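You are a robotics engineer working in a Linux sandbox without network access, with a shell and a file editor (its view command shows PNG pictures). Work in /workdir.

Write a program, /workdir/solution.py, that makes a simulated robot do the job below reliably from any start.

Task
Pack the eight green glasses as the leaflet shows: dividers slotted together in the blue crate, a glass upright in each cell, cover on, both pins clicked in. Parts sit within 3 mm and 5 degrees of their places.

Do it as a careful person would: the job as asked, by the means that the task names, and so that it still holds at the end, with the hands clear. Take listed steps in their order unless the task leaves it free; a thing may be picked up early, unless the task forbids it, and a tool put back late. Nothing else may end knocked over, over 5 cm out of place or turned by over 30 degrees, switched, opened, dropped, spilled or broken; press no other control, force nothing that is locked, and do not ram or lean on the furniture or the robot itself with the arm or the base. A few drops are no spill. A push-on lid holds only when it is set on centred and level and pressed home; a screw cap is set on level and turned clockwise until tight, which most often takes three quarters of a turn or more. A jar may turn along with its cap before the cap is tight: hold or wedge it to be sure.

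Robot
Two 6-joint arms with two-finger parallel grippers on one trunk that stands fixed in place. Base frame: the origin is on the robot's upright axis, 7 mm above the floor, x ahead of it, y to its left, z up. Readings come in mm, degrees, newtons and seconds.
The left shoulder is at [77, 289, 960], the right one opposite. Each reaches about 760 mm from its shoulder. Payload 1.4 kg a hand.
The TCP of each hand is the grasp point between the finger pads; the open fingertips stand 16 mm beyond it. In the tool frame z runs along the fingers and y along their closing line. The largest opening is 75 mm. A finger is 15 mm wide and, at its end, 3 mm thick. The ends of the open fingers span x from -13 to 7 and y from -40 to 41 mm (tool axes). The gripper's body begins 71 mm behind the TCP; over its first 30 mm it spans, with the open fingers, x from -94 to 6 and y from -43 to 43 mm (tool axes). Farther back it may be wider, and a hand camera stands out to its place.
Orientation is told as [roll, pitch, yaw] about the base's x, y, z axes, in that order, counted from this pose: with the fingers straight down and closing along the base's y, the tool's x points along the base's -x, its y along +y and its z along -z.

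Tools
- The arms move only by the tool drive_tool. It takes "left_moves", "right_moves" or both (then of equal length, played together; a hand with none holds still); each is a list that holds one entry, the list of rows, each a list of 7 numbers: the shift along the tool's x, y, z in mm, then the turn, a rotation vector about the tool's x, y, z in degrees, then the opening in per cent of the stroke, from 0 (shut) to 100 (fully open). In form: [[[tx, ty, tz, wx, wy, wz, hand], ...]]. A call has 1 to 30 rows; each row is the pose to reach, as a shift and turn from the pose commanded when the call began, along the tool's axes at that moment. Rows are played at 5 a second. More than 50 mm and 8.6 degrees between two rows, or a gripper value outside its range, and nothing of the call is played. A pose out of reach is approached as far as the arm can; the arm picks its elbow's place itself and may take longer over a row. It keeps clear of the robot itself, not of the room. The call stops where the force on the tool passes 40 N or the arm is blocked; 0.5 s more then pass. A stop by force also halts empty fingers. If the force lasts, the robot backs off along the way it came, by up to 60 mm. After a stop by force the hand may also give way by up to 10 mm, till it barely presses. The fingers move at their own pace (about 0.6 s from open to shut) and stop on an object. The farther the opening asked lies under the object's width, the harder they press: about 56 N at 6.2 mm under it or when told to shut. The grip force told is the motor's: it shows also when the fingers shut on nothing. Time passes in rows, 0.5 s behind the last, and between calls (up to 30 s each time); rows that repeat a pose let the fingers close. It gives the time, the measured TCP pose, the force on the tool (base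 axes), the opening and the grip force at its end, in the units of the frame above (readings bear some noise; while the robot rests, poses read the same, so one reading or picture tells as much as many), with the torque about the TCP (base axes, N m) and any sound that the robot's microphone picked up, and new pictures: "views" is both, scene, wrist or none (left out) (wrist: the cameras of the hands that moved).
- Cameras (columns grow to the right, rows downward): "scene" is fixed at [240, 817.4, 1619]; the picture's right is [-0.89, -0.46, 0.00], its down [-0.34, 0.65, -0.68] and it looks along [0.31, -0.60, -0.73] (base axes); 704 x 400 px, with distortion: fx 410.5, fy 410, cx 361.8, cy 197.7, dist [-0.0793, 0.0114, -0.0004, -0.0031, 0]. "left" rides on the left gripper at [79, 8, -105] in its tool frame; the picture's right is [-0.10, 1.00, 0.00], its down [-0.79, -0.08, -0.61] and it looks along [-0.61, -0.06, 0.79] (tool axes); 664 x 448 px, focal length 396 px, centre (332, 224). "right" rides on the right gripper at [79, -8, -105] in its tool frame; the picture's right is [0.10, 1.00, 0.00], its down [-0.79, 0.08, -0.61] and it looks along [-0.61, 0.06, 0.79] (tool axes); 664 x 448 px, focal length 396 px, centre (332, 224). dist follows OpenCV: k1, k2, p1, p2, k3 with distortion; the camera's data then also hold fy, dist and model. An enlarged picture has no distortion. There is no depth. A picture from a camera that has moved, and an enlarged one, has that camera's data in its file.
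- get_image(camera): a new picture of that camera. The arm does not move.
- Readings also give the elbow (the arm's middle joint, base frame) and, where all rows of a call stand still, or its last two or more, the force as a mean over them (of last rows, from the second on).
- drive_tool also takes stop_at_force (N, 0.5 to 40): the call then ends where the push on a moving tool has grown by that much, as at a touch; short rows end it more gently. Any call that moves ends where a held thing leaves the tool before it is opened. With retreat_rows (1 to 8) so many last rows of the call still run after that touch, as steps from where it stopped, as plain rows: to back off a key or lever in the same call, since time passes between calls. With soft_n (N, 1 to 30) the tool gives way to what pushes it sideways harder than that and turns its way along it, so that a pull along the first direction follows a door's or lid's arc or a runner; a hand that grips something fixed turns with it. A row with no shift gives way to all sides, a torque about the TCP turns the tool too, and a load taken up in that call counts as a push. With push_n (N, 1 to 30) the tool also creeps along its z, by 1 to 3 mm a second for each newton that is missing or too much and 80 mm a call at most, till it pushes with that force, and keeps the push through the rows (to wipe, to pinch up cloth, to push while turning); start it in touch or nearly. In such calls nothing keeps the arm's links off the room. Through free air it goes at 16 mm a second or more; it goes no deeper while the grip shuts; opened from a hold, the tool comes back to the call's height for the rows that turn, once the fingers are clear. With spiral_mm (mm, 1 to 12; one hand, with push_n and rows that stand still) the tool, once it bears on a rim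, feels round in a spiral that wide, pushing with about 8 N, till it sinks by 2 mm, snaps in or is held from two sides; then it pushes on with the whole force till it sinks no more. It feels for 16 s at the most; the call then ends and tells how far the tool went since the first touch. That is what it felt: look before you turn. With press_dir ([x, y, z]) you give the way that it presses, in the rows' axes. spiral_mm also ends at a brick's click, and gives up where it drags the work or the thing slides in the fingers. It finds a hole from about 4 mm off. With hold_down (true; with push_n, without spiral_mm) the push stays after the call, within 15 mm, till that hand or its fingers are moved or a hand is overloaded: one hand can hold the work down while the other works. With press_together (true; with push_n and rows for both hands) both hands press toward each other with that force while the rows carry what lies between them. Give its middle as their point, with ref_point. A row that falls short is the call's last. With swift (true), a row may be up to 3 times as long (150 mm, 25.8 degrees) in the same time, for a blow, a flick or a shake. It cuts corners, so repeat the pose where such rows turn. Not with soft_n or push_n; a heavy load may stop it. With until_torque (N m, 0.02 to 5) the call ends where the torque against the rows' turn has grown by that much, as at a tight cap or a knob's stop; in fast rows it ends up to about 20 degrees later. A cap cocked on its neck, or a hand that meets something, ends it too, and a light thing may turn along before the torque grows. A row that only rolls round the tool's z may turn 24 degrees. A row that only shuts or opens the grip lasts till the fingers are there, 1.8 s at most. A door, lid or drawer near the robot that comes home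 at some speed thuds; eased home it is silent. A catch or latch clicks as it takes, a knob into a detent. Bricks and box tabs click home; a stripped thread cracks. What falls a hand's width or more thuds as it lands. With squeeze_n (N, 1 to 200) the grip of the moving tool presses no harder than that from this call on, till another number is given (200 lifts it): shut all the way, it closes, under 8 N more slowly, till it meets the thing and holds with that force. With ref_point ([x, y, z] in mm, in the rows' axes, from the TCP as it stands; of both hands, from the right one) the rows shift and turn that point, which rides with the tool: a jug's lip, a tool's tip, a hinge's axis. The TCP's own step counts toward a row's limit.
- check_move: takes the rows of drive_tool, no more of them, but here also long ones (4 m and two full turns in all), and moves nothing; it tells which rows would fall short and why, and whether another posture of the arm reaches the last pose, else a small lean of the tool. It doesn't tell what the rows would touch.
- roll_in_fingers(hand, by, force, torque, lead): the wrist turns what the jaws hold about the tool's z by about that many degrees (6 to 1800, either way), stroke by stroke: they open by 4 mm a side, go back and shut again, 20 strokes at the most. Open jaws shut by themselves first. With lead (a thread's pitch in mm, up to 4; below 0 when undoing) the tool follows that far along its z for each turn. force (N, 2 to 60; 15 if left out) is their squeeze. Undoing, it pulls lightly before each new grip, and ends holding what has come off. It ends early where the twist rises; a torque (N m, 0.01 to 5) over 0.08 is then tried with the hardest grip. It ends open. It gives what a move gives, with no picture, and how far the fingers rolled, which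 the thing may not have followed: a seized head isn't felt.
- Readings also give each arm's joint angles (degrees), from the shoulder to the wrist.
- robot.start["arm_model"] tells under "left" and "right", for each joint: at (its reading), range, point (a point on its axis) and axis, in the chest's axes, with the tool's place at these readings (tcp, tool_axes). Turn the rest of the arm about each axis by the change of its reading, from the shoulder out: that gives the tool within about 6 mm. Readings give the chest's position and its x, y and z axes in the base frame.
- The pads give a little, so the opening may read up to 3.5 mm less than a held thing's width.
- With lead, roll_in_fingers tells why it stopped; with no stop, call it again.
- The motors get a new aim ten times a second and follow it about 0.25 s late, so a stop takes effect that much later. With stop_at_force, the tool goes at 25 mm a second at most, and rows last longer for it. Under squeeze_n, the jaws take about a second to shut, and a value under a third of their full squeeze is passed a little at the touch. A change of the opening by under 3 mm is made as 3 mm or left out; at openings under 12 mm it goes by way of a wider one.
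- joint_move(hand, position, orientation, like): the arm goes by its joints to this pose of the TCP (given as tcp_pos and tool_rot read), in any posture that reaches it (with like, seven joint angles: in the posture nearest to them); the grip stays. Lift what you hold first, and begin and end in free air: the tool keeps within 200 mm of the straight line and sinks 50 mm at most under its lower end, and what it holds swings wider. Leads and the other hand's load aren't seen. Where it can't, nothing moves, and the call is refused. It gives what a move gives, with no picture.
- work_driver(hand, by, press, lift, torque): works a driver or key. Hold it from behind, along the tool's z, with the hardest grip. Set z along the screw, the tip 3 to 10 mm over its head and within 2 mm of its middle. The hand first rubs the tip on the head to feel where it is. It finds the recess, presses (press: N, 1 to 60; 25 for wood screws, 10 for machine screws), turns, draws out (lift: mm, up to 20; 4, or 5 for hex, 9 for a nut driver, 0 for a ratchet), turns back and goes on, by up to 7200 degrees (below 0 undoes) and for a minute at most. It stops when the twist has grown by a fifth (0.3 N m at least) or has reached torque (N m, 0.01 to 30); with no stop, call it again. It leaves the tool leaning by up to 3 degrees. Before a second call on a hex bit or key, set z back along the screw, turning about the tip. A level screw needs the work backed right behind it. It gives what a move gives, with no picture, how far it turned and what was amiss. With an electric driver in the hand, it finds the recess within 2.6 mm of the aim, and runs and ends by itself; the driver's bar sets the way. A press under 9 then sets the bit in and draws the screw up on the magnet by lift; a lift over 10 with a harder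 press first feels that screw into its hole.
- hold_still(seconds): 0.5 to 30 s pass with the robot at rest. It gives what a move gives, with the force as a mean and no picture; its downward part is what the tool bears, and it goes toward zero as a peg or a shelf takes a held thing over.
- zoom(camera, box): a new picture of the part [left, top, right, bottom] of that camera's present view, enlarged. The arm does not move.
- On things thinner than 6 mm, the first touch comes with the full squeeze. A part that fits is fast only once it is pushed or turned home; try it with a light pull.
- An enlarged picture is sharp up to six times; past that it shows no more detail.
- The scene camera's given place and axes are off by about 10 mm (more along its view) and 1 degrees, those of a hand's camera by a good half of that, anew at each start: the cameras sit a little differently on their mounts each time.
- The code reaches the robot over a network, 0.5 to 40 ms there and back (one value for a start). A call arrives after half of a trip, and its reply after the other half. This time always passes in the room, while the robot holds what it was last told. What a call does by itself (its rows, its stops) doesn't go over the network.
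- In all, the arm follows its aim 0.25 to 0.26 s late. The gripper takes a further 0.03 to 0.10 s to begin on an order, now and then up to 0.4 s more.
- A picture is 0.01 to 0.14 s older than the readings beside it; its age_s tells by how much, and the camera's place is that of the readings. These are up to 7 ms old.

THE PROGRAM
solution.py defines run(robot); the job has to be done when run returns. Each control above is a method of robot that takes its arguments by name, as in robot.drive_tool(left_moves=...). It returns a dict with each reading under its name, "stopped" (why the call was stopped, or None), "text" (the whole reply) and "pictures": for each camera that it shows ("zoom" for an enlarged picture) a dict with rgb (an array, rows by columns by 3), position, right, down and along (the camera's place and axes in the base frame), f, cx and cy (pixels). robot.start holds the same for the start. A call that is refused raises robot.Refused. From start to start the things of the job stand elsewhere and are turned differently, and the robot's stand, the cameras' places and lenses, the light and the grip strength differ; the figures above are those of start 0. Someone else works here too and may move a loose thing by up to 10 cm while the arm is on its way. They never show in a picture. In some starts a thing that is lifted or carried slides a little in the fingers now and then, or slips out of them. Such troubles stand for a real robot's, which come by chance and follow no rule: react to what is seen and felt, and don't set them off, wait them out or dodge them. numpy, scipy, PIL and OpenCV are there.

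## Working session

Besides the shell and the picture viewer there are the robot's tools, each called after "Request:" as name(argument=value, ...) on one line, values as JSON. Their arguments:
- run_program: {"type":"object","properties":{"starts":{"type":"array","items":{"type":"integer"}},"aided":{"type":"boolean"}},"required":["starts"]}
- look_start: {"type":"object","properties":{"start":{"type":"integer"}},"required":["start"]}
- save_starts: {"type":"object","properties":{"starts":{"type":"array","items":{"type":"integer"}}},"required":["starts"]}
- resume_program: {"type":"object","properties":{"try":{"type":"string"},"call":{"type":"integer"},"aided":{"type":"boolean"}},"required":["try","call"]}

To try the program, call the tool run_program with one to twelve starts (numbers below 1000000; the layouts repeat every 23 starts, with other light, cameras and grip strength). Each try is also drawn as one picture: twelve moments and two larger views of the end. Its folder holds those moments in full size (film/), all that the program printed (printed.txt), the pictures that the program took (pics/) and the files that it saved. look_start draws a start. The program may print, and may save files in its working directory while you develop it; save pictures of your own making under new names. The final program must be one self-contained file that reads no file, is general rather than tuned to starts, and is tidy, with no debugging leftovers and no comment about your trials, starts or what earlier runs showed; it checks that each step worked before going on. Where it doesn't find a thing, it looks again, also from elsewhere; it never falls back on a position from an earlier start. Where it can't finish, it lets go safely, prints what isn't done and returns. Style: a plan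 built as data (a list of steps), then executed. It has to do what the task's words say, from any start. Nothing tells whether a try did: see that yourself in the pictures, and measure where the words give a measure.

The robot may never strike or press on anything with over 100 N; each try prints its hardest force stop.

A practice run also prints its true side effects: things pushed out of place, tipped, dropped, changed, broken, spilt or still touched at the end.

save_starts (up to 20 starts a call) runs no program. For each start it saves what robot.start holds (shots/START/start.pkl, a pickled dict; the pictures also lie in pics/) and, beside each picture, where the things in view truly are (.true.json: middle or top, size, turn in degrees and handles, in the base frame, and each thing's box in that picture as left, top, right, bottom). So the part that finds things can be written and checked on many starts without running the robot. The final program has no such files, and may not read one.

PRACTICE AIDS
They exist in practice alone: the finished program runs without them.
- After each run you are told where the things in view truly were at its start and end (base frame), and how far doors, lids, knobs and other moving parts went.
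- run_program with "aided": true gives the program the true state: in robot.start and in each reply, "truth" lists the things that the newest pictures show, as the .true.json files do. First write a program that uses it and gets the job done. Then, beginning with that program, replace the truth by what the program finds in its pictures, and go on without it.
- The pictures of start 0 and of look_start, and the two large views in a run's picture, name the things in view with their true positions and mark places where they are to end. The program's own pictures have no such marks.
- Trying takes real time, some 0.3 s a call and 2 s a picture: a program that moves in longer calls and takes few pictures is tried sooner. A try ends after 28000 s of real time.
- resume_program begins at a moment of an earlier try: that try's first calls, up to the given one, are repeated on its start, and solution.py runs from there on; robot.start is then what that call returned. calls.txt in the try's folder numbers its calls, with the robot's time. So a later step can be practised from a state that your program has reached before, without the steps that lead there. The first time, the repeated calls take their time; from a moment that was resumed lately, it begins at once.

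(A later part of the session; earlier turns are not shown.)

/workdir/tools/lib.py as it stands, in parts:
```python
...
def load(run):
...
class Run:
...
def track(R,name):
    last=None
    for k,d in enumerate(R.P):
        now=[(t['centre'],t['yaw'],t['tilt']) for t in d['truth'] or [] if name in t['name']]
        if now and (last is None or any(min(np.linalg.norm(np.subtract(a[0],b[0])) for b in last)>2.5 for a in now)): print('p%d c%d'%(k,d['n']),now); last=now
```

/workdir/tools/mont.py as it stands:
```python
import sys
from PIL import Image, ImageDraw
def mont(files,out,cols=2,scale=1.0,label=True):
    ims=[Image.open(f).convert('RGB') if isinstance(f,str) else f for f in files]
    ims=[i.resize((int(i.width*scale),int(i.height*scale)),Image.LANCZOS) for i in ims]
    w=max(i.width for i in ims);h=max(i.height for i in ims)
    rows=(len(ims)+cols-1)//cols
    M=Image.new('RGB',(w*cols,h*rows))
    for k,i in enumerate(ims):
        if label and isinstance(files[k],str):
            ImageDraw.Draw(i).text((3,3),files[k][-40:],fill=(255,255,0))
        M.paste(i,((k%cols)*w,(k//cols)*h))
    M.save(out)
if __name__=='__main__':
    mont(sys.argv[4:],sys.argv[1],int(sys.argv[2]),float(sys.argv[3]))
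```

```bash
cd /workdir && cat src/h_scene.py src/j_run.py exp/dev.py
```

```text
# ---------------------------------------------------------------- getting to know the scene

CRATE_POINTS = np.array([(x, y, LEDGE) for x in np.linspace(-1, 1, 7) * CRATE_LENGTH for y in (-CRATE_WIDTH, CRATE_WIDTH)])
GLASS_MOUTH = ring([(GLASS_HEIGHT - 6, radius) for radius in (6, 12, 18)], 12)
SURVEY = [(340, 0), (560, 0), (560, 220), (340, 220), (320, 440), (540, 440)]
REST = {'left': forward('left', [75, 5, 100, 75, 0, 0]), 'right': forward('right', [-75, 5, 100, 75, 0, 0])}


class Scout:
    """Keeps the bench up to date with the hands' cameras."""

    def __init__(self, robot):
        self.robot = robot
        self.arms = {hand: Arm(robot, hand) for hand in HANDS}
        self.bench = Bench()
        self.busy = None

    def use(self, hand):
        """The arm that works next; the other one goes to rest."""
        arm = self.arms[hand]
        if self.busy not in (None, arm):
            self.rest(self.busy)
        self.busy = arm
        return arm

    def rest(self, arm):
        self.bench.travel(arm, arm.tool_at(backward(arm.hand, REST[arm.hand])[0]))
        self.busy = None

    def wake(self):
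        for arm in self.arms.values():
            arm.relax()
            self.rest(arm)

    def search_crate(self, arm, near=None):
        spots = [(450, 0), (450, 220), (450, -220), (350, 0), (560, 0), (400, 400), (400, -400)]
        for x, y in ([] if near is None else [near[:2, 3]]) + spots:
            picture = self.bench.look(arm, apply(shift(x, y, self.bench.table) @ spin(z=90), CRATE_POINTS), (430,))
            found = find_crate(picture, self.bench.table, self.bench.crate_shape(), 6)
            if found:
                return picture, found
        raise Trouble('the crate is not to be seen')

    def calibrate(self, arm, near=None):
        """Looks at the crate from many sides to learn where this hand and its camera truly are."""
        picture, found = self.search_crate(arm, near)
        fingers, sightings, visited, refused = False, [], [], 0
        for _ in range(30):
            if found:
                seen = inverse(picture.eye) @ found.frame
                fingers = fingers or arm.find_fingers()
                crate = levelled(found.frame)
            if found and fingers:
                sightings.append(arm.sighting(seen, found.spread))
                crate, misses = arm.calibrate(sightings)
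                if len(sightings) > 5 and misses.max() > 9:
                    del sightings[misses.argmax()]
                    refused += 1
                    if refused % 3 == 0:  # the crate has been moved meanwhile
                        sightings, crate = [], levelled(found.frame)
                elif len(sightings) == 10:
                    return crate
            visited.append(arm.joints)
            tools, joints, share, _ = self.bench.views(arm, apply(crate, CRATE_POINTS), (250, 310, 380),
                                                       leans=(0, 15, 30, 42))
            novelty = np.min([np.linalg.norm((joints - old) * [2, 1, 0.7, 1, 1, 0.4], axis=1) for old in visited], 0)
            merit = novelty + 150 * np.minimum(share, 0.85) - 0.25 * abs(joints - arm.joints).max(1)
            self.bench.travel(arm, tools[merit.argmax()])
            picture = arm.picture()
            found = fit([picture], EMPTY_CRATE, crate, (8, 8, 8, 2, 2, 2), (8, 5, 3.5, 2.5, 2.5))
            if found.share < 0.8:
                found = find_crate(picture, crate[2, 3], EMPTY_CRATE, 4)
        raise Trouble(f'the {arm.hand} arm could not be calibrated')

    def get_ready(self):
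        """Calibrates both arms and gives them one room, in which they see the crate at the same place."""
        self.wake()
        crates = {}
        for hand in HANDS:
            crates[hand] = self.calibrate(self.use(hand), crates.get('left'))
        for hand in HANDS * 2:
            now = facing(levelled(self.search_crate(self.use(hand), crates[hand])[1].frame), crates[hand])
            if np.hypot(*(apply(now, CRATE_POINTS) - apply(crates[hand], CRATE_POINTS)).T[:2]).max() < 6:
                break
            crates[hand] = now
        place = (crates['left'][:3, 3] + crates['right'][:3, 3]) / 2
        crate = pose(place, crates['left'][:3, :3]) @ spin(z=wrap(heading(crates['right']) - heading(crates['left']), 180) / 2)
        for hand, arm in self.arms.items():
            arm.room = facing(crate, crates[hand]) @ inverse(crates[hand])
        self.bench.table, self.bench.things = place[2], [Thing(CRATE, crate)]
        self.bench.unseen(place[0] + 40)
        return True

    def sweep(self, hand, height, spots):
        """Pictures of this hand's side of the bench; a spot is how far ahead, and how far beside the crate."""
        arm = self.use(hand)
        arm.grip(0)
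        for ahead, beside in spots:
            middle = (ahead, self.bench.crate.frame[1, 3] + beside * np.sign(ARM_FOOT[hand][1]), self.bench.table)
            points = lattice(*box(0.3 * height, 0.3 * height, 0, 0), 50) + middle
            if len(self.bench.views(arm, points, (height,), pixel=(0, -55))[0]):
                yield self.bench.look(arm, points, (height,), pixel=(0, -55))

    def survey(self):
        bench = self.bench
        albums = [list(self.sweep(hand, 440, SURVEY)) for hand in HANDS]
        for kind in FINDERS:
            bench.things += find(kind, albums[0] + albums[1], bench.table, bench.things)[:kind.count]
        for kind in (LONG, SHORT, COVER, GLASS):
            self.search(kind)
        bench.map_table(albums)
        return True

    def search(self, kind):
        """Looks all over the bench, from nearer and nearer, until no thing of this kind is missing."""
        bench = self.bench
        if len(bench.of(kind)) < kind.count:
            for height, hand in itertools.product((380, 290), HANDS[::-1] if kind.round else HANDS):
                spots = [(ahead, beside + height - 380) for beside in range(0, 700, 170)
                         for ahead in (260, 440, 620)[::1 if beside % 340 else -1]]
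                for picture in self.sweep(hand, height, spots):
                    self.review(picture, kind)
                    if len(bench.of(kind)) == kind.count:
                        return

    def review(self, picture, kind, doubted=None):
        """Updates the loose things of a kind from a picture; the doubted one is forgotten unless it shows."""
        bench, unseen, new = self.bench, self.bench.loose(kind), []
        for found in find(kind, [picture], bench.table, [thing for thing in bench.things if thing not in unseen]):
            same = [thing for thing in unseen if np.linalg.norm(thing.middle - found.middle) < 18]
            if not same:
                new.append(found)
                continue
            unseen.remove(same[0])
            if same[0] is doubted or picture.sees(found.hull).mean() > 0.9:
                same[0].frame = found.frame
        if doubted in unseen:
            unseen.remove(doubted)
            bench.things.remove(doubted)
        for found in new:
            moved = [thing for thing in unseen if np.linalg.norm(thing.middle - found.middle) < 130]
            if moved and len(bench.of(kind)) == kind.count and picture.sees(found.hull).mean() > 0.7:
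                gone = max(moved, key=lambda thing: picture.sees(thing.hull).mean())
                unseen.remove(gone)
                bench.things.remove(gone)
            if len(bench.of(kind)) < kind.count:
                bench.things.append(found)

    def inspect(self, arm, thing):
        """Looks closely at a loose thing and at what lies around it; tells whether it is still there."""
        kind, arm.opening = thing.kind, STROKE
        distance = 190 + 0.4 * np.ptp(kind.hull[:, 0])
        side = thing.frame[:3, 1] * np.sign(thing.frame[:3, 1] @ (ARM_FOOT[arm.hand] - thing.middle))
        picture = self.bench.look(arm, thing.hull, (distance, distance + 50), UP + side * kind.aside / 130)
        for other in FINDERS:
            if any(gaps(blocks_of(other, near.frame), as_balls(thing.hull)[None])[0] < 110
                   for near in self.bench.loose(other)) or (other, kind) == (HOLDER, PIN):
                self.review(picture, other, thing)
        return thing in self.bench.things

    def see_crate(self, arm, picture, slack, least=0.55):
        """Updates the crate's pose from a picture; tells whether it is within `slack` mm of where it was."""
        hulls = [apply(arm.tool @ arm.hold, arm.held.kind.opaque)] if arm.held else []
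        jumps = [shift(x, y) for x in (-8, 0, 8) for y in (-8, 0, 8) if slack > 4 and (x or y)]
        found = refit(picture.without(hulls), self.bench.crate_shape(), self.bench.crate.frame, slack,
                      np.array([1, 1, 1, 0.2, 0.2, 0.3]) * slack / 2, jumps)
        if found.share < least or found.count < 45 * least:
            return False
        self.bench.set_crate(found.frame)
        return True

    def locate_crate(self, arm):
        """Finds the crate anew, wherever it may be; gives the picture that shows it."""
        crate = self.bench.crate
        picture = self.bench.look(arm, apply(crate.frame, CRATE_POINTS), (290, 350))
        if not self.see_crate(arm, picture, 10, 0.7):
            picture, found = self.search_crate(arm, crate.frame)
            self.bench.set_crate(found.frame)
        return picture

    @staticmethod
    def in_seat(picture, thing):
        if thing.kind is GLASS:
            points = apply(thing.frame, GLASS_MOUTH)
            points = points[picture.sees(points)]
            return len(points) > 12 and picture.colours(picture.project(points))[:, 3].mean() > 12
        found = refit(picture, thing.kind.seated, thing.frame, 5, (2.5, 2.5, 1, 0.7, 0.7, 0.7))
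        return found.share > 0.5 and found.count > 9 and np.linalg.norm(difference(thing.frame, found.frame)[:3]) < 7

    def confirm(self, arm, picture, things):
        """Makes sure that these things are in their seats; one that several looks don't show there is forgotten."""
        def looks(thing):
            yield picture
            yield self.locate_crate(arm)
            for side in (0.3, -0.3):
                yield self.bench.look(arm, thing.hull, (220, 270), UP + side * self.bench.crate.frame[:3, 1])

        for thing in things:
            if not any(self.in_seat(look, thing) for look in looks(thing)):
                self.bench.things.remove(thing)
                raise Trouble(f'the {thing.kind.name} does not show in its seat')

# ---------------------------------------------------------------- the plan

PACKING = [  # each kind of part and its seats in the crate's frame, in the leaflet's order
    (LONG, [shift(z=FLOOR)]),
    (SHORT, [shift(k * PITCH, 0, FLOOR) @ spin(z=90) for k in (-1, 0, 1)]),
    (GLASS, [shift(x, y, FLOOR) for x in (-96, -32, 32, 96) for y in (-30, 30)]),
    (COVER, [shift(z=LEDGE)]),
    (PIN, [shift(x, 0, LEDGE + TAB - PIN_SHAFT) for x in (-HOLE, HOLE)]),
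]
PLAN = [
    ('calibrate the arms', Packer.get_ready, ()),
    ('find the parts', Packer.survey, ()),
    ('bring the crate within reach', Packer.place_crate, (PACKING,)),
    *((f'put each {kind.name} in its place', Packer.fill, (kind, seats)) for kind, seats in PACKING),
    ('check the packed crate', Packer.check_all, ()),
]


def run(robot):
    packer = Packer(robot)
    for name, action, arguments in PLAN:
        for _ in range(14):
            try:
                if action(packer, *arguments):
                    break
            except Trouble as trouble:
                print(trouble)
                packer.recover()
        else:
            raise Trouble('too many tries')


# ======== development harness (not part of the final program)
import pickle, time, sys, traceback
np.set_printoptions(precision=1,suppress=True,linewidth=220)
DEV=dict(pics=[],calls=[],truth=None,t=0.,n=0,marks=[])
def say(*a): print('[%d %.0fs p%d]'%(DEV['n'],DEV['t'],len(DEV['pics'])-1),*a,flush=True)
class Rec:
    def __init__(s,robot): s.r=robot; s.start=robot.start; s.Refused=robot.Refused; DEV['truth']=robot.start.get('truth')
    def __getattr__(s,name):
        def f(**kw):
            DEV['n']+=1
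            try: r=getattr(s.r,name)(**kw)
            except s.Refused as e: say('REFUSED',name,e); raise
            DEV['t']=r.get('time_s',DEV['t'])
            if r.get('pictures'): DEV['truth']=r.get('truth')
            DEV['calls'].append((name,kw,{k:v for k,v in r.items() if k not in('pictures','truth')}))
            extra=[l for l in r.get('text','').split('\n') if l and not l.startswith(('time_s','left_','right_','chest')) and 'joints allow' not in l]
            if name in('drive_tool','joint_move','hold_still') and (extra or r.get('stopped')): say('TEXT',name,r.get('stopped'),' | '.join(extra)[:300])
            return r
        return f
_picture=Arm.picture
def _pic(self,box=None):
    p=_picture(self,box); p.k=len(DEV['pics'])
    DEV['pics'].append(dict(cam=self.hand if box is None else 'zoom',hand=self.hand,eye=p.eye.copy(),gains=p.gains,f=p.focal,c=p.centre,clear=cv2.imencode('.png',p.clear)[1],truth=DEV['truth'],
        tool=self.tool,hold=self.hold.copy(),held=self.held and self.held.kind.name,width=self.width,n=DEV['n'],t=DEV['t']))
    return p
Arm.picture=_pic
_cal=Arm.calibrate
def _calib(self,S):
    C,m=_cal(self,S)
    if len(S)>=10 or m.max()>9: say('cal',self.hand,C[:3,3],'%.1f'%heading(C),m,self.errors if len(S)>=10 else '')
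    return C,m
Arm.calibrate=_calib
def true_things(name): return [t for t in DEV['truth'] or [] if name in t['name']]
NAMES={LONG:'long div',SHORT:'short div',COVER:'cover',GLASS:'dessert',PIN:'pin',CRATE:'blue glass',HOLDER:'holder'}
def true_in_crate(kind,near):
    c=true_things('blue glass'); T=true_things(NAMES[kind])
    if not c or not T: return None
    C=facing(pose((*c[0]['centre'][:2],c[0]['foot_top_z'][0]),turn((0,0,c[0]['yaw']))),JOB.bench.crate.frame)
    return min((np.r_[apply(inverse(C),(*t['centre'][:2],t['foot_top_z'][0]))-near,t['tilt']] for t in T),key=lambda d:np.linalg.norm(d[:3]))
_refit=refit
def refit(picture,shape,guess,*a):
    f=_refit(picture,shape,guess,*a); who=sys._getframe(1).f_code.co_name
    if who.startswith(('<','find')): return f
    say('  fit',who,'%.2f'%f.share,f.count,difference(guess,f.frame))
    e=shape(apply(inverse(f.frame),picture.eye[:3,3])); DEV.setdefault('fits',[]).append((getattr(picture,'k',None),who,Edges(*(np.float32(c) if c.ndim>1 else c for c in e))._asdict(),f.frame,guess)); return f
def traced(cls,name,before=None,after=None):
    old=getattr(cls,name)
    def new(self,*a,**k):
        if before: say(name.upper(),*before(self,*a,**k))
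        r=old(self,*a,**k)
        w=after and after(self,r,*a,**k)
        if w: say(name,'->',*w)
        return r
    setattr(cls,name,new)
def snapshot():
    B=JOB.bench; K=lambda t:B.things.index(t) if t in B.things else None
    DEV.setdefault('states',{})[DEV['n']]=pickle.dumps(dict(things=[(t.kind.name,{k:v for k,v in vars(t).items() if k not in('kind','shape')}) for t in B.things],bench={k:([tuple(b) for b in v] if k=='clutter' else v) for k,v in vars(B).items() if k not in('things','bare')},
        arms={h:({k:v for k,v in vars(a).items() if k not in('robot','held')},K(a.held)) for h,a in JOB.arms.items()},busy=JOB.busy and JOB.busy.hand)); DEV['bare']=np.float32(B.bare); return 'call %d cpu %.0f'%(DEV['n'],time.process_time())
def restore(J,D,n):
    S=pickle.loads(D['states'][n]); B=J.bench; vars(B).update(S['bench']); B.clutter=[Block(*b) for b in B.clutter]; B.bare=D['bare']; B.things=[]
    for name,v in S['things']: t=Thing([k for k in NAMES if k.name==name][0],v['frame']); vars(t).update(v); B.things.append(t)
    for h,(v,k) in S['arms'].items(): vars(J.arms[h]).update(v); J.arms[h].held=None if k is None else B.things[k]
    J.busy=S['busy'] and J.arms[S['busy']]
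_init=Packer.__init__
def _newinit(self,robot):
    global JOB
    JOB=self
    if 'RESUME' in globals():
        run_,n=RESUME; robot.start={**pickle.load(open('/workdir/shots/0/start.pkl','rb'))}; _init(self,robot); restore(self,pickle.load(open('/workdir/runs/%s/dev.pkl'%run_,'rb')),n); DEV['n']=n; del PLAN[:3 if self.bench.packed else 2]
    else: _init(self,robot)
Packer.__init__=_newinit
traced(Packer,'carry',lambda s,k,seats:(k.name,len(seats),snapshot()))
traced(Chooser,'crate_move',lambda s,p:(snapshot(),[(k.name[:5],len(s.bench.of(k))) for k in FINDERS]),lambda s,r,p:(r and (r[0],difference(s.bench.crate.frame,facing(r[1],s.bench.crate.frame))),))
traced(Packer,'take',lambda s,a,t,m:(a.hand,t.kind.name,t.middle,'tilt %.0f lean %.0f cost %.1f grip'%(tilt(t.frame),180-tilt(t.frame@t.kind.holds[m.twin,m.grip]),m.cost),m.grip),lambda s,r,a,t,m:('width',a.width,'lag',a.lag))
traced(Packer,'insert',None,lambda s,r,a,seat:('TRUE',[true_in_crate(k,seat[:3,3]) for k,ss in PACKING if any(np.allclose(x[:3,3],seat[:3,3]) for x in ss)]))
traced(Packer,'offer',None,lambda s,r,a,seat,o:(r,o,'%.1f'%s.height(a,seat)))
traced(Packer,'click_in',lambda s,p:(snapshot(),),lambda s,r,p:(s.busy.hand,'lean %.0f'%(180-tilt(s.busy.tool)),p.clicked,true_in_crate(PIN,p.seat[:3,3])))
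traced(Arm,'press',None,lambda s,r,f:(f,s.tool[:3,3],DEV['calls'][-1][2].get(s.hand+'_ft_force')) if f>4 else None)
traced(Scout,'locate_crate',lambda s,a:(a.hand,),lambda s,r,a:(s.bench.crate.frame[:3,3],heading(s.bench.crate.frame)))
def held_error(s,r,a,p):
    F=inverse(s.bench.crate.frame)@a.tool@a.hold; c=true_things('blue glass'); T=true_things(NAMES[a.held.kind]); m=apply(F,a.held.kind.middle)
    if not c or not T: return ('width',a.width)
    C=facing(pose((*c[0]['centre'][:2],c[0]['foot_top_z'][0]),turn((0,0,c[0]['yaw']))),s.bench.crate.frame)
    t=min(T,key=lambda t:np.linalg.norm(apply(inverse(C),t['centre'])-m))
    return 'width',a.width,'true-est',apply(inverse(C),t['centre'])-m,'yaw %.1f tilt %s/%.1f'%(wrap(t['yaw']-c[0]['yaw']-heading(F),90),t['tilt'],tilt(F))
traced(Packer,'see_held',None,held_error)
traced(Packer,'set_down',lambda s,a,f:(f[:3,3],))
_run=globals().get('run')
def run(robot):
    old=sys.stdout; sys.stdout=open('out.txt','w'); t=time.process_time()
    try: (globals().get('experiment') or _run)(Rec(robot))
    except Exception: traceback.print_exc(file=sys.stdout); print(traceback.format_exc().split("\n")[-2],file=old)
    finally:
        say('cpu %.0f'%(time.process_time()-t)); pickle.dump(DEV,open('dev.pkl','wb')); sys.stdout.close(); sys.stdout=old
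```

```bash
cd /workdir && cat src/i_hands.py
```

```text
# ---------------------------------------------------------------- handling

# Where a thing is offered to its seat, one after the other: along the fingers' plane, across it, and turned.
OFFERS = [(0, 0, 0), (0, 0, 0), (2.5, 0, 0), (-2.5, 0, 0), (0, 2, 0), (0, -2, 0), (0, 0, 0.8), (0, 0, -0.8),
          (5, 0, 0), (-5, 0, 0), (3, 2, 0), (-3, -2, 0), (3, -2, 0), (-3, 2, 0), (8, 0, 0), (-8, 0, 0)]
SLIDES = [shift(x, 0, z) @ spin(y=pitch) for x, z, pitch in
          [(4, 0, 0), (-4, 0, 0), (8, 0, 0), (-8, 0, 0), (0, 4, 0), (0, 8, 0), (0, -4, 0), (0, 0, 5), (0, 0, -5),
           (0, 0, 10), (0, 0, -10), (0, 4, 5), (0, 4, -5)]]


def raised(tool, height):
    return shift(z=height) @ tool


def backed_off(tool, distance):
    """The pose from which open fingers go straight down over what they are to grip."""
    return pose(distance * unit(UP - tool[2, 1] * tool[:3, 1])) @ tool


def clicked(arm):
    return 'snap' in arm.heard or 'click' in arm.heard


class Packer(Scout):
    """Takes things, carries them and puts them into their seats."""

    def __init__(self, robot):
        super().__init__(robot)
        self.chooser = Chooser(self.bench, list(self.arms.values()))

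    def see_thing(self, arm, picture, thing, slack, least=0.55):
        """Updates a thing's pose from a picture; tells whether it is within `slack` mm of where it was."""
        kind = thing.kind
        if kind is CRATE:
            return self.see_crate(arm, picture, slack, least)
        centre = pose(kind.middle)
        turns = [1.2, 1.2, 0.01] if kind.round else [0.2, 0.1, 0.4]
        found = refit(picture, placed(kind.shape, inverse(centre)), thing.frame @ centre, slack,
                      np.array([1, 1, 1, *turns]) * slack / 2, [shift(x) for x in (-9, -5, 5, 9) if slack > 4])
        if found.share < least or found.count < 30 * least:
            return False
        thing.frame = found.frame @ inverse(centre)
        return True

    def see_held(self, arm, picture):
        """Measures how the thing sits in the fingers."""
        kind = arm.held.kind
        if kind is CRATE:
            return
        found = refit(picture, placed(kind.shape, arm.grasp), arm.tool, 2.5, (1.5, 0.6, 1.5, 1.8, 2, 1.8), SLIDES, 0.2)
        if found.share > 0.45 and found.count > 11:
            arm.hold = inverse(arm.tool) @ found.frame @ arm.grasp
        elif arm.width < 0.4 * kind.widths.min():
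            raise Trouble(f'the {kind.name} has slipped out of the hand')

    def opening(self, tool, thing, width):
        """An opening that leaves the fingers as much room outside as inside."""
        gap = gaps(self.bench.blocks([thing]), balls_at(tool[None], gripper_balls(width + SPARE)))[0]
        return width + np.clip(SPARE / 2 + gap, 5, 14)

    def take(self, arm, thing, move):
        kind = thing.kind
        hold, grip, width = kind.holds[move.twin, move.grip], kind.grips[move.grip], kind.widths[move.grip]
        opening, arm.opening = self.opening(thing.frame @ hold, thing, width), STROKE
        picture = self.bench.peek(arm, backed_off(thing.frame @ hold, 55), thing.hull, kind.aside)
        if not self.see_thing(arm, picture, thing, 6):
            raise Trouble(f'the {kind.name} is not where it was')
        arm.opening = opening
        self.bench.travel(arm, backed_off(thing.frame @ hold, 40))
        arm.settle(backed_off(thing.frame @ hold, 27), (opening - width) / 6)
        arm.slide(thing.frame @ hold, 9)
        if np.linalg.norm(difference(arm.tool, thing.frame @ hold)[:3]) > 7:
            raise Trouble(f'the hand does not get down to the {kind.name}')
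        if not self.see_thing(arm, arm.picture(), thing, 2.5, 0.3):
            raise Trouble(f'the {kind.name} is not between the fingers')
        arm.settle(thing.frame @ hold, 1.2)
        before = arm.tool
        for squeeze in (6, 200) if kind.round else (200,):
            arm.grip(0, squeeze_n=squeeze)
            if abs(arm.width - width + 1) > 1.2 + width / 14:
                raise Trouble(f'the fingers missed the {kind.name}')
        slip = difference(inverse(grip), inverse(before) @ thing.frame @ kind.twins[move.twin])
        arm.grasp = arm.hold = inverse(grip) @ nudge(slip * [1, 0, 1, 0, 1, 0])
        arm.held, thing.frame = thing, before @ arm.hold
        if kind is GLASS and tilt(thing.frame) < 3 and thing.frame[2, 3] > self.bench.table + 0.6 * BOARD:
            self.bench.vacated.append(np.array([*thing.frame[:2, 3], self.bench.table + BOARD]))
        arm.slide(raised(arm.tool, kind.lift), 16)
        self.see_held(arm, arm.picture())

    def let_go(self, arm):
        thing = arm.held
        arm.press(2)
        thing.frame, arm.held = arm.tool @ arm.hold, None
        arm.press(0)
        arm.grip(self.opening(arm.tool, thing, arm.width + 1.5))
        arm.slide(backed_off(arm.tool, 50), 16)

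    def set_down(self, arm, frame):
        kind = arm.held.kind
        self.bench.travel(arm, raised(frame @ inverse(arm.hold), kind.lift))
        self.see_held(arm, arm.picture())
        arm.slide(raised(frame @ inverse(arm.hold), 10), 16)
        arm.slide(raised(frame @ inverse(arm.hold), -6), 5)
        self.let_go(arm)

    def over(self, arm, seat, height, offer=(0, 0, 0)):
        """The tool's pose when what it holds is so high over that seat."""
        frame = self.bench.crate.frame @ shift(z=height) @ seat
        return frame @ shift(*offer[:2]) @ spin(z=offer[2]) @ inverse(arm.hold)

    def height(self, arm, seat):
        """How high the held thing is over its seat."""
        return (inverse(self.bench.crate.frame @ seat) @ arm.tool @ arm.hold)[2, 3]

    def approach(self, arm, seat):
        """Takes the held thing high over its seat, making sure of the crate on the way."""
        kind, crate = arm.held.kind, self.bench.crate
        for _ in range(2):
            picture = self.bench.peek(arm, self.over(arm, seat, kind.lift), apply(crate.frame, CRATE_POINTS))
            self.see_held(arm, picture)
            if self.see_crate(arm, picture, *((0.8, 0.25) if kind is COVER else (7, 0.55))):
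                break
            self.locate_crate(self.use(HANDS[arm.hand == 'left']) if kind is COVER else arm)
            self.use(arm.hand)
        self.bench.travel(arm, self.over(arm, seat, kind.lift))
        arm.settle(self.over(arm, seat, kind.lift - 10), 2.5)

    def offer(self, arm, seat, offer):
        """Lowers the held thing gently into the mouth of its seat; tells whether it went in."""
        kind = arm.held.kind
        arm.slide(self.over(arm, seat, kind.entry + 6))
        picture = arm.picture()
        self.see_held(arm, picture)
        if kind is not COVER:
            self.see_crate(arm, picture, 2)
        arm.settle(self.over(arm, seat, kind.entry + 4, offer))
        arm.slide(self.over(arm, seat, max(kind.entry - 14, -3), offer), 6)
        if kind.entry > 20:
            if self.height(arm, seat) > kind.entry - 6:
                return False
            arm.slide(self.over(arm, seat, -3, offer), 10)
        arm.press(4)
        return self.height(arm, seat) < (8 if kind is PIN else 3)

    def insert(self, arm, seat):
        thing, arm.heard = arm.held, ''
        for count, offer in enumerate(OFFERS):
            if count % 4 == 0:
                self.approach(arm, seat)
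            if self.offer(arm, seat, offer):
                break
            arm.slide(raised(arm.tool, thing.kind.entry + 8 - self.height(arm, seat)))
        else:
            raise Trouble(f'the {thing.kind.name} does not go into its seat')
        self.let_go(arm)
        thing.seat, thing.clicked = seat, clicked(arm)
        self.bench.set_crate(self.bench.crate.frame)
        arm.grip(STROKE)
        self.confirm(arm, arm.picture(), [thing])

    def click_in(self, pin):
        """Presses with the shut fingertips on the head of a pin that stands in its hole, till it clicks."""
        bench = self.bench
        which, touch = self.chooser.push(pin)
        arm = self.use(HANDS[which])
        arm.opening = STROKE
        picture = bench.peek(arm, raised(pin.frame @ touch, 45), np.r_[pin.hull, apply(bench.crate.frame, CRATE_POINTS)])
        if not self.see_crate(arm, picture, 7):
            picture = self.locate_crate(arm)
        self.confirm(arm, picture, [pin])
        arm.opening, arm.heard = 0, ''
        bench.travel(arm, raised(pin.frame @ touch, 30))
        arm.slide(raised(pin.frame @ touch, 16))
        if not self.see_crate(arm, arm.picture(), 2, 0.3):
            raise Trouble('the crate is not where it was')
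        arm.settle(raised(pin.frame @ touch, 13))
        arm.slide(pin.frame @ touch, 5)
        for force in range(6, 37, 5):
            arm.press(force)
            if clicked(arm) or np.hypot(*(arm.tool - pin.frame @ touch)[:2, 3]) > 9 + force / 4:
                break
        pin.clicked = clicked(arm)
        arm.press(4)
        arm.slide(raised(arm.tool, 40))

    def carry(self, kind, seats):
        """Brings one loose thing of this kind into one of these seats, or nearer to it."""
        bench, chooser = self.bench, self.chooser
        self.search(kind)
        things = bench.loose(kind)
        if not things:
            raise Trouble(f'no {kind.name} is to be seen')
        takings = [chooser.strains(kind, thing.frame) for thing in things]
        leavings = [chooser.strains(kind, bench.crate.frame @ seat) for seat in seats]
        _, which, where = min((cost + chooser.taking(things[which]).min(), which, where)
                              for cost, which, where in sorted(chooser.pairing(things, takings, leavings))[:4])
        thing, goal = things[which], bench.crate.frame @ seats[where]
        if not self.inspect(self.use(HANDS[chooser.move(3 * takings[which], leavings[where]).arm]), thing):
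            return
        move, frame = chooser.route(thing, goal)
        arm = self.use(HANDS[move.arm])
        if kind is COVER:  # it will veil the crate, so that is measured beforehand
            tool = raised(goal @ kind.holds[move.goal_twin, move.grip], kind.lift)
            if not self.see_crate(arm, bench.peek(arm, tool, apply(bench.crate.frame, CRATE_POINTS)), 7):
                return self.locate_crate(arm)
        self.take(arm, thing, move)
        if frame is goal:
            self.insert(arm, seats[where] @ kind.twins[move.goal_twin])
        else:
            self.set_down(arm, frame @ kind.twins[move.goal_twin])

    def fill(self, kind, seats):
        """One more step toward having a thing in each of these seats; tells whether none was needed."""
        vacant = self.bench.vacant(kind, seats)
        proud = [pin for pin in self.bench.packed if pin.kind is PIN and not pin.clicked]
        if proud:
            self.click_in(proud[0])
        elif vacant:
            self.carry(kind, vacant)
        return not (proud or vacant)

    def place_crate(self, packing):
        """Moves the crate to where it is easier to pack; tells whether that was not needed."""
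        better = self.chooser.crate_move(packing)
        if better:
            move, frame = better
            arm = self.use(HANDS[move.arm])
            before = self.bench.crate.frame
            self.locate_crate(arm)
            if np.linalg.norm(difference(before, self.bench.crate.frame)) < 8:
                self.take(arm, self.bench.crate, move)
                self.set_down(arm, frame @ CRATE.twins[move.goal_twin])
                self.locate_crate(arm)
        return not better

    def check_all(self):
        arm = self.busy
        arm.opening = STROKE
        self.confirm(arm, self.locate_crate(arm), self.bench.of(COVER, PIN))
        self.rest(arm)
        return True

    def recover(self):
        arm = self.busy
        if arm.held:
            arm.picture()
            raise Trouble('holding')
        arm.grip(max(arm.width + 6, 12))
        arm.slide(raised(arm.tool, 40))
```

```bash
cd /workdir; cat tools/lib.py tools/s.py tools/g.sh tools/v.py; ls runs | tail -20
```

```text
import sys,pickle,json,glob,os,time
os.environ.setdefault('OMP_NUM_THREADS','1'); os.environ.setdefault('OPENBLAS_NUM_THREADS','1')
sys.path.insert(0,'/workdir/tools')
for _f in sorted(glob.glob('/workdir/src/*.py')): exec(compile(open(_f).read(),_f,'exec'))
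from PIL import Image
from mont import mont
np.set_printoptions(precision=2,suppress=True,linewidth=200)
def load(run):
    log=pickle.load(open(run+'/log.pkl','rb')); out=[]; last={}
    F={c:sorted(glob.glob(f'{run}/pics/*_{c}.png'),key=lambda f:int(os.path.basename(f).split('_')[0])) for c in ('left','right','scene','zoom')}
    for i,(name,kw,r) in enumerate(log):
        if 'left_tcp_pos' in r or 'right_tcp_pos' in r: last={**last,**r}
        for c,p in (r.get('pictures') or {}).items():
            f=F[c].pop(0) if F[c] else ''
            out.append(dict(i=i,cam=c,of=kw.get('camera',c),file=f,p=p,state=last,truth=r.get('truth')))
    return log,out
def rgb(d): return np.array(Image.open(d['file']).convert('RGB'))
def camT(p):
    U,_,V=np.linalg.svd(np.array([p['right'],p['down'],p['along']]).T); return pose(p['position'],U@V)
def draw(pic,items,z=1,box=None,clear=False,text=None):
    im=np.clip(as_float(pic),0,255).astype(np.uint8)
    if clear: im=np.where(pic.clear[...,None]>0,im,im//2+np.uint8([60,0,60]))
    l,t,r,b=box or (0,0,664,448)
    v=cv2.resize(im[t:b,l:r],None,fx=z,fy=z,interpolation=cv2.INTER_CUBIC)
    for k,(shape,T) in enumerate(items):
        e=shape(apply(inverse(T),pic.eye[:3,3])); X=apply(T,e.points)
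        for u in pic.project(X):
            x,y=((u-[l,t]+.5)*z-.5).round().astype(int)
            if 0<=x<v.shape[1] and 0<=y<v.shape[0]: v[y:y+2,x:x+2]=(255,0,255) if e.cue[0]!=RED else (0,255,255)
    if text: cv2.putText(v,text,(4,14),0,.5,(255,255,0),1)
    return Image.fromarray(v)
def drawfit(pic,shape,T,size=(664,448),reach=2.5,text=None,pad=12):
    e=shape(apply(inverse(T),pic.eye[:3,3]));X=apply(T,e.points);vis=pic.sees(X);U=pic.project(X)[vis]
    if not len(U): U=pic.project(X)
    lo=np.maximum(U.min(0)-pad,0);hi=np.minimum(U.max(0)+pad,[664,448]);z=min(np.array(size)/np.maximum(hi-lo,10))
    v=cv2.warpAffine(np.clip(as_float(pic),0,255).astype(np.uint8),np.array([[z,0,-lo[0]*z],[0,z,-lo[1]*z]]),size,flags=cv2.INTER_CUBIC)
    s=seek_edges(pic,shape,T,reach);good=set()
    if s: er,_=misfit(pic,T,*s[:3]);good={tuple(x) for x in s[0][abs(er)<.4*reach]}
    for u,x in zip(U,e.points[vis]):
        a,b=((u-lo)*z).round().astype(int);v[max(b-1,0):b+1,max(a-1,0):a+1]=(0,255,0) if tuple(x) in good else (255,0,255)
    if text: cv2.putText(v,text,(4,14),0,.45,(255,255,0),1)
    return Image.fromarray(v)
class Run:
    def __init__(s,run):
        s.run=run if '/' in run else sorted(glob.glob(f'runs/*_start{run}'))[-1]; s.D=pickle.load(open(s.run+'/dev.pkl','rb')); s.P=s.D['pics']
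        F={c:sorted(glob.glob(f'{s.run}/pics/*_{c}.png'),key=lambda f:int(os.path.basename(f).split('_')[0])) for c in ('left','right','zoom')}
        for c in F:
            mine=[d for d in s.P if d['cam']==c]
            fs=F[c][len(F[c])-len(mine):] if len(F[c])>=len(mine) else F[c][(c!='zoom'):]
            for d,f in zip(mine,fs): d['file']=f
    def pic(s,k):
        d=s.P[k]; p=Picture(dict(rgb=rgb(d),f=d['f'],cx=d['c'][0]+.5,cy=d['c'][1]+.5),d['eye'],d['gains']); p.clear=cv2.imdecode(d['clear'],0); p.d=d; p.k=k; return p
    def marks(s,n): return [(s.pic(k),T) for m,k,T in s.D['marks'] if m==n]
def plane(p,T,o,a,b,ra,rb,z,step=5):
    A,Bv=np.meshgrid(np.arange(*ra,1/z),np.arange(rb[1],rb[0],-1/z)); X=np.array(o)+A[...,None]*np.array(a)+Bv[...,None]*np.array(b)
    v=np.clip(sample(as_float(p),p.project(apply(T,X)),cv2.INTER_CUBIC),0,255).astype(np.uint8)
    for x in range(-(-int(ra[0])//step)*step,int(ra[1]),step):
        i=int(round((x-ra[0])*z))
        if x%(2*step)==0: cv2.putText(v,str(x),(i-10,10),0,.35,(0,255,255),1)
        for y in range(-(-int(rb[0])//step)*step,int(rb[1]),step):
            j=int(round((rb[1]-y)*z)); v[j:j+2,i:i+2]=(255,0,255)
            if y%(2*step)==0: cv2.putText(v,str(y),(0,j+4),0,.35,(0,255,255),1)
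    return Image.fromarray(v)
def mapview(B,pics,extra=()):
    G=FINE; acc=np.zeros(G.xy.shape[:2]+(3,)); w=np.zeros(G.xy.shape[:2])
    for p in pics:
        for c in range(3): f,s=G.flatten(p,as_float(p)[...,c],B.table); acc[...,c]+=f
        w+=s
    im=np.ascontiguousarray(np.clip(acc/np.maximum(w,1e-3)[...,None],0,255).astype(np.uint8))
    cs,_=cv2.findContours(cv2.resize((B.bare>0).astype(np.uint8),im.shape[1::-1]),cv2.RETR_LIST,cv2.CHAIN_APPROX_NONE); cv2.drawContours(im,cs,-1,(0,255,0),1)
    for col,bl in (((255,0,255),B.clutter),((255,255,0),B.blocks()),((255,0,0),extra)):
        for f,h,*_ in bl:
            P=(apply(f,corners(-h,h))[:,:2]-G.corner)/G.cell; cv2.polylines(im,[cv2.convexHull(P[:,::-1].round().astype(np.int32))],True,col,1)
    return Image.fromarray(im[::-1,::-1][40:,100:-130])
class Rb: pass
def state(R,n):
    r=Rb(); r.start=pickle.load(open('/workdir/shots/0/start.pkl','rb')); J=Packer(r); n=max(k for k in R.D['states'] if k<=n); S=pickle.loads(R.D['states'][n]); B=J.bench
    vars(B).update(S['bench']); B.clutter=[Block(*b) for b in B.clutter]; B.bare=R.D['bare']; B.things=[]
    for name,v in S['things']: t=Thing([k for k in (CRATE,*FINDERS) if k.name==name][0],v['frame']); vars(t).update(v); B.things.append(t)
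    for h,(v,k) in S['arms'].items(): vars(J.arms[h]).update(v); J.arms[h].held=None if k is None else B.things[k]
    return J
def track(R,name):
    last=None
    for k,d in enumerate(R.P):
        now=[(t['centre'],t['yaw'],t['tilt']) for t in d['truth'] or [] if name in t['name']]
        if now and (last is None or any(min(np.linalg.norm(np.subtract(a[0],b[0])) for b in last)>2.5 for a in now)): print('p%d c%d'%(k,d['n']),now); last=now
"""s.py NNN : short summary of a batch"""
import sys,glob,re
for d in sorted(glob.glob(f'/workdir/runs/{sys.argv[1]}*'),key=lambda d:int(re.findall(r'start(\d+)',d)[0])):
    out=['']; L=open(d+'/out.txt').read().split('\n'); pos=''; seen={}
    def note(t):
        t=re.sub(r'None |, approached as far as the arm can: row.*?: ',' ',t).strip(); key=re.sub(r'[\d.]+','',t)[:40]; seen[key]=seen.get(key,0)+1
        if seen[key]<=2: out.append(f'<{pos} {t[:80]}>')
    for l in L:
        m=re.match(r'\[(\d+) (\d+)s p(-?\d+)\] (.*)',l)
        if not m:
            if l and not l.startswith((' ','Traceback','<run_path>.Trouble')): note(l)
            elif l.startswith('<run'): out.append('FAIL:'+l[19:70])
            continue
        pos=f'c{m[1]}p{m[3]}'; t=m[4]
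        if t.startswith('TAKE'): w=t.split(); out.append(w[1][0].upper()+w[2][:2]+re.findall(r'lean (\d+)',t)[0])
        elif t.startswith('offer'): out[-1]+='.'
        elif t.startswith('press') and not t.startswith(('press -> 5','press -> 6')): out[-1]+='!'
        elif t.startswith('CLICK_IN'): out.append('push')
        elif t.startswith('LOCATE'): out.append('loc')
        elif t.startswith('SET_DOWN'): out[-1]+='>'
        elif t.startswith('CRATE_MOVE'):
            c=''.join(re.findall(r"', (\d)",t))
            if c[:5]!='13182': out.append(c)
        elif t.startswith('TEXT'):
            if 'snap' in t: out[-1]+='*'
            else: note(t[16:])
        elif t.startswith(('REFUSED','NOTE')): note(t)
        elif t.startswith('cpu'): out.append(f'[{m[2]}s p{m[3]} {t}]')
    print(d.split('_')[-1][5:]+':',' '.join(out),{k:n for k,n in seen.items() if n>2} or '')
# g.sh run from to [pattern to drop]: log lines between two calls
awk -v a=$2 -v b=$3 '/^\[[0-9]+ /{n=substr($1,2)+0} n>=a&&n<=b' /workdir/runs/$1/out.txt | grep -v -E "${4:-^ }" | sed -E 's/ +/ /g; s/ [0-9]+s / /' | cut -c1-150
"""v.py [-s scale] [-c cols] run:k[:l,t,r,b] ... : pictures with their logged fits"""
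from lib import *
a=sys.argv[1:]; sc=1.; cols=3; raw=False
while a[0][0]=='-':
    if a[0]=='-s': sc=float(a[1]); a=a[2:]
    elif a[0]=='-c': cols=int(a[1]); a=a[2:]
    elif a[0]=='-r': raw=True; a=a[1:]
ims=[]; runs={}
for x in a:
    r,ks,*bx=x.split(':'); R=runs.get(r) or runs.setdefault(r,Run(r))
    for k in map(int,ks.split(',')):
        p=R.pic(k); bb=tuple(map(int,bx[0].split(','))) if bx else None
        items=[] if raw else [((lambda eye,e=Edges(**e):keep(e,p.sees(apply(f,e.points))) if False else e),f) for kk,who,e,f,g in R.D.get('fits',[]) if kk==k and len(e['cue'])]
        ims.append(draw(p,items,z=664/(bb[2]-bb[0]) if bb else 1,box=bb,text=f'{r}:{k}'))
mont(ims,'view/a.png',min(cols,len(ims)),sc)
017_start7
017_start8
017_start9
018_start9
019_start0
019_start10
019_start12
019_start14
019_start2
019_start3
019_start4
019_start5
020_start1
020_start11
020_start13
020_start16
020_start6
020_start7
020_start8
020_start9
```

```bash
cd /workdir && python3 tools/s.py 020; echo; grep -n -B3 -A3 "missed the crate" runs/020_start6/out.txt | head -40 | cut -c1-200; python3 - <<'E'
import pickle
for s in (1,6):
    D=pickle.load(open(f'/workdir/runs/020_start{s}/dev.pkl','rb'))
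    for i,(n,kw,r) in enumerate(D['calls']):
        if kw.get('squeeze_n')==200 and i<330: print(s,i,r['left_gripper_width'],r['right_gripper_width'])
E
```

```text
1:  loc Rcr10 <c90p37 the fingers missed the crate> loc Rcr10 <c102p40 the fingers missed the crate> loc Rcr10 loc Rcr10> loc Llo20. Lsh10. Lsh20. Lsh30. Rgl0. Rgl0. Rgl15. Rgl10. Rgl15. Rgl15. Rgl25. Rgl30. Lco30. Rpi21. loc push!!!*! <c631p152 no hand can take the pin to its place> <c635p153 no hand can take the pin to its place> FAIL: too many tries [917s p164 cpu 51] {'the fingers missed the crate': 3, 'no hand can take the pin to its place': 12}
6:  loc Lcr10 <c96p41 the fingers missed the crate> loc Lcr10 <c107p44 the fingers missed the crate> loc Lcr10 loc Lcr10 loc Lcr10 loc Lcr10 loc Lcr10 loc Lcr10 loc Lcr10 loc Lcr10 loc Lcr10 loc Lcr10 loc Lcr10 loc Lcr10 FAIL: too many tries [537s p80 cpu 155] {'the fingers missed the crate': 14}
7:  loc Lcr0> loc Llo0. Lsh1. Lsh10. Lsh10. Rgl15. Rgl15. Rgl15. Rgl20. Rgl25. Rgl25. Rgl30. FAIL: too many tries [1254s p349 cpu 76] 
8:  loc Lcr0> loc Llo5. Lsh1. Lsh1. Lsh10. Rgl15. Lgl15. Rgl15. Rgl20. Lgl10. Lgl25. Rgl26. Rgl25. Lco5. Rpi2> Rpi43. push loc!!!*! Rpi2> Lpi42. push!!*! loc loc loc [963s p171 cpu 58] 
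9:  loc Rcr0> loc Llo5. Lsh10. Lsh10. Lsh15. Rgl0. Rgl0. Rgl0. Rgl5. Rgl0. Rgl10. Rgl10. Rgl5. Lco15. Rpi17> Lpi43. push loc!!*! Rpi37> Rpi43. push!!*! loc loc loc [949s p167 cpu 46] 
11:  loc Lcr0> <c102p43 stopped in row 4 (left hand): the held thing left the tool; the commanded pose i> <c102p43 the left arm was stopped: stopped in row 4 (left hand): the held thing left the > FAIL: the left arm was stopped: stopped in row 4 (left h <c102p43 During handling of the above exception, another exception occurred:> FAIL: holding [190s p44 cpu 24] 
13:  loc Lcr0> loc Llo10. Lsh10. Lsh10. Lsh15. Lgl10. Rgl15. Lgl25. Rgl25. Lgl25. Rgl30. Rgl35 <c442p119 stopped in row 5 (right hand): the held thing left the tool; the commanded pose > <c442p119 the right arm was stopped: stopped in row 5 (right hand): the held thing left th> FAIL: the right arm was stopped: stopped in row 5 (right <c442p119 During handling of the above exception, another exception occurred:> FAIL: holding [660s p120 cpu 42] 
16:  loc Lcr0> loc Llo5. Lsh10. Lsh10. Lsh10. Rgl15. Lgl16 <c271p84 the glass is not where it was> Lgl15. Rgl15. Rgl20. Rgl25. Rgl30. Rgl35. Rgl35. Lco5. Rpi30................ <c700p165 the pin does not go into its seat> FAIL: the pin does not go into its seat <c700p165 During handling of the above exception, another exception occurred:> FAIL: holding [937s p166 cpu 52] 

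8-[90 174s p39] TAKE left crate [494.7  59.6 756.1] tilt 0 lean 10 cost 0.5 grip 4
9-[92 178s p40]   fit see_crate 0.87 199 [-0.6  0.9 -0.4 -0.   0.   0. ]
10-[96 183s p41]   fit see_crate 0.85 104 [ 0.2 -0.3 -0.3 -0.  -0.  -0. ]
11:the fingers missed the crate
12-[99 187s p41] CRATE_MOVE call 99 cpu 24 [('long ', 1), ('short', 3), ('cover', 1), ('glass', 8), ('pin', 2), ('pin h', 1)]
13-[99 187s p41] crate_move -> (Move(cost=np.float64(0.4776662396139325), arm=np.int64(0), twin=np.int64(1), grip=np.int64(4), goal_twin=np.int64(1)), array([ 71.9,  51.9,   0.8,   0.2,  -0.1, -80.2])
14-[99 187s p41] LOCATE_CRATE left
--
17-[101 200s p42] TAKE left crate [495.2  59.7 755.6] tilt 0 lean 10 cost 0.5 grip 4
18-[103 204s p43]   fit see_crate 0.83 190 [ 0.1  1.   0.2 -0.2  0.1 -0.1]
19-[107 209s p44]   fit see_crate 0.80 110 [-0.1 -1.8 -0.1  0.1 -0.   0.2]
20:the fingers missed the crate
21-[110 213s p44] CRATE_MOVE call 110 cpu 34 [('long ', 1), ('short', 3), ('cover', 1), ('glass', 8), ('pin', 2), ('pin h', 1)]
22-[110 213s p44] crate_move -> (Move(cost=np.float64(0.47711801538315096), arm=np.int64(0), twin=np.int64(1), grip=np.int64(4), goal_twin=np.int64(1)), array([ 72. ,  53.3,   0.5,   0.1,  -0.1, -80.3
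23-[110 213s p44] LOCATE_CRATE left
--
26-[112 226s p45] TAKE left crate [495.3  60.2 755.8] tilt 0 lean 10 cost 0.5 grip 4
27-[114 230s p46]   fit see_crate 0.81 189 [ 0.1  1.7  0.1 -0.1  0.1 -0.2]
28-[118 234s p47]   fit see_crate 0.83 115 [ 0.2 -0.7 -0.6 -0.  -0.   0.1]
29:the fingers missed the crate
30-[123 240s p47] CRATE_MOVE call 123 cpu 43 [('long ', 1), ('short', 3), ('cover', 1), ('glass', 8), ('pin', 2), ('pin h', 1)]
31-[123 240s p47] crate_move -> (Move(cost=np.float64(0.4775847288116829), arm=np.int64(0), twin=np.int64(1), grip=np.int64(4), goal_twin=np.int64(1)), array([ 71.7,  52.1,   0.9,   0.2,  -0.1, -80.2]
32-[123 240s p47] LOCATE_CRATE left
--
35-[125 254s p48] TAKE left crate [495.4  60.1 755.7] tilt 0 lean 10 cost 0.5 grip 4
36-[127 258s p49]   fit see_crate 0.83 189 [-0.4  0.8  0.1 -0.1  0.  -0.1]
37-[131 262s p50]   fit see_crate 0.83 116 [ 0.5 -0.2 -0.4 -0.  -0.   0. ]
38:the fingers missed the crate
39-[134 266s p50] CRATE_MOVE call 134 cpu 53 [('long ', 1), ('short', 3), ('cover', 1), ('glass', 8), ('pin', 2), ('pin h', 1)]
40-[134 266s p50] crate_move -> (Move(cost=np.float64(0.47703511346627536), arm=np.int64(0), twin=np.int64(1), grip=np.int64(4), goal_twin=np.int64(1)), array([ 71.9,  52.4,   0.9,   0.1,  -0. , -80.2
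41-[134 266s p50] LOCATE_CRATE left
--
44-[136 280s p51] TAKE left crate [495.5  60.  755.8] tilt 0 lean 10 cost 0.5 grip 4
45-[138 284s p52]   fit see_crate 0.85 194 [ 0.3  1.1  0.1 -0.1  0.  -0.1]
46-[142 289s p53]   fit see_crate 0.83 115 [-0.2 -1.  -0.5 -0.  -0.   0.1]
47:the fingers missed the crate
48-[146 294s p53] CRATE_MOVE call 146 cpu 64 [('long ', 1), ('short', 3), ('cover', 1), ('glass', 8), ('pin', 2), ('pin h', 1)]
49-[146 294s p53] crate_move -> (Move(cost=np.float64(0.4774063210414712), arm=np.int64(0), twin=np.int64(1), grip=np.int64(4), goal_twin=np.int64(1)), array([ 72.2,  52.7,   0.8,   0.2,  -0.1, -80.2]
50-[146 294s p53] LOCATE_CRATE left
--
1 91 0.0 8.7
1 102 0.0 8.7
1 114 0.0 8.8
1 130 0.0 10.9
1 152 2.0 26.9
1 183 2.0 26.9
1 216 2.0 26.9
1 244 2.0 26.9
1 275 75.0 46.4
1 307 75.0 47.3
6 96 8.8 0.0
6 107 8.8 0.0
6 120 8.8 0.0
6 131 8.8 0.0
6 143 8.8 0.0
6 156 8.8 0.0
6 168 8.8 0.0
6 180 8.8 0.0
6 191 8.8 0.0
6 203 8.8 0.0
6 214 8.8 0.0
6 226 8.8 0.0
6 237 8.8 0.0
6 249 8.8 0.0
```

```bash
cd /workdir && cat > tools/q.py <<'E'
from lib import *
R=Run('runs/020_start7')
track(R,'blue glass')
E
python3 tools/q.py | cut -c1-200 | tail; grep -n "TAKE\|CARRY" runs/020_start7/out.txt | tail -22 | cut -c1-170 | head -12
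```

```text
p0 c6 [([469.0, 109.0, 754.0], 6.0, 0)]
p40 c97 [([473.0, 110.0, 781.0], 9.0, 1)]
p41 c99 [([381.0, 67.0, 791.0], -67.0, 2)]
p42 c107 [([384.0, 61.0, 775.0], -67.0, 9)]
69:[200 306s p65] TAKE left short divider [484.8 487.7 760.6] tilt 0 lean 10 cost 1.2 grip 23
84:[225 337s p71] CARRY glass 8 call 225 cpu 30
85:[228 345s p72] TAKE right glass [ 436.8 -270.2  772. ] tilt 0 lean 15 cost 1.2 grip 9
99:[255 379s p78] CARRY glass 7 call 255 cpu 31
100:[257 382s p79] TAKE right glass [ 420.1 -194.3  772.2] tilt 0 lean 15 cost 1.0 grip 9
114:[290 419s p85] CARRY glass 6 call 290 cpu 33
115:[292 423s p86] TAKE right glass [ 506.6 -333.1  772.5] tilt 0 lean 15 cost 1.0 grip 9
129:[324 462s p92] CARRY glass 5 call 324 cpu 34
130:[326 465s p93] TAKE right glass [ 522.4 -224.4  772. ] tilt 0 lean 20 cost 1.2 grip 10
144:[356 502s p99] CARRY glass 4 call 356 cpu 36
145:[358 506s p100] TAKE right glass [567.8 -79.6 763.8] tilt 0 lean 25 cost 1.5 grip 11
159:[392 547s p106] CARRY glass 3 call 392 cpu 37
```

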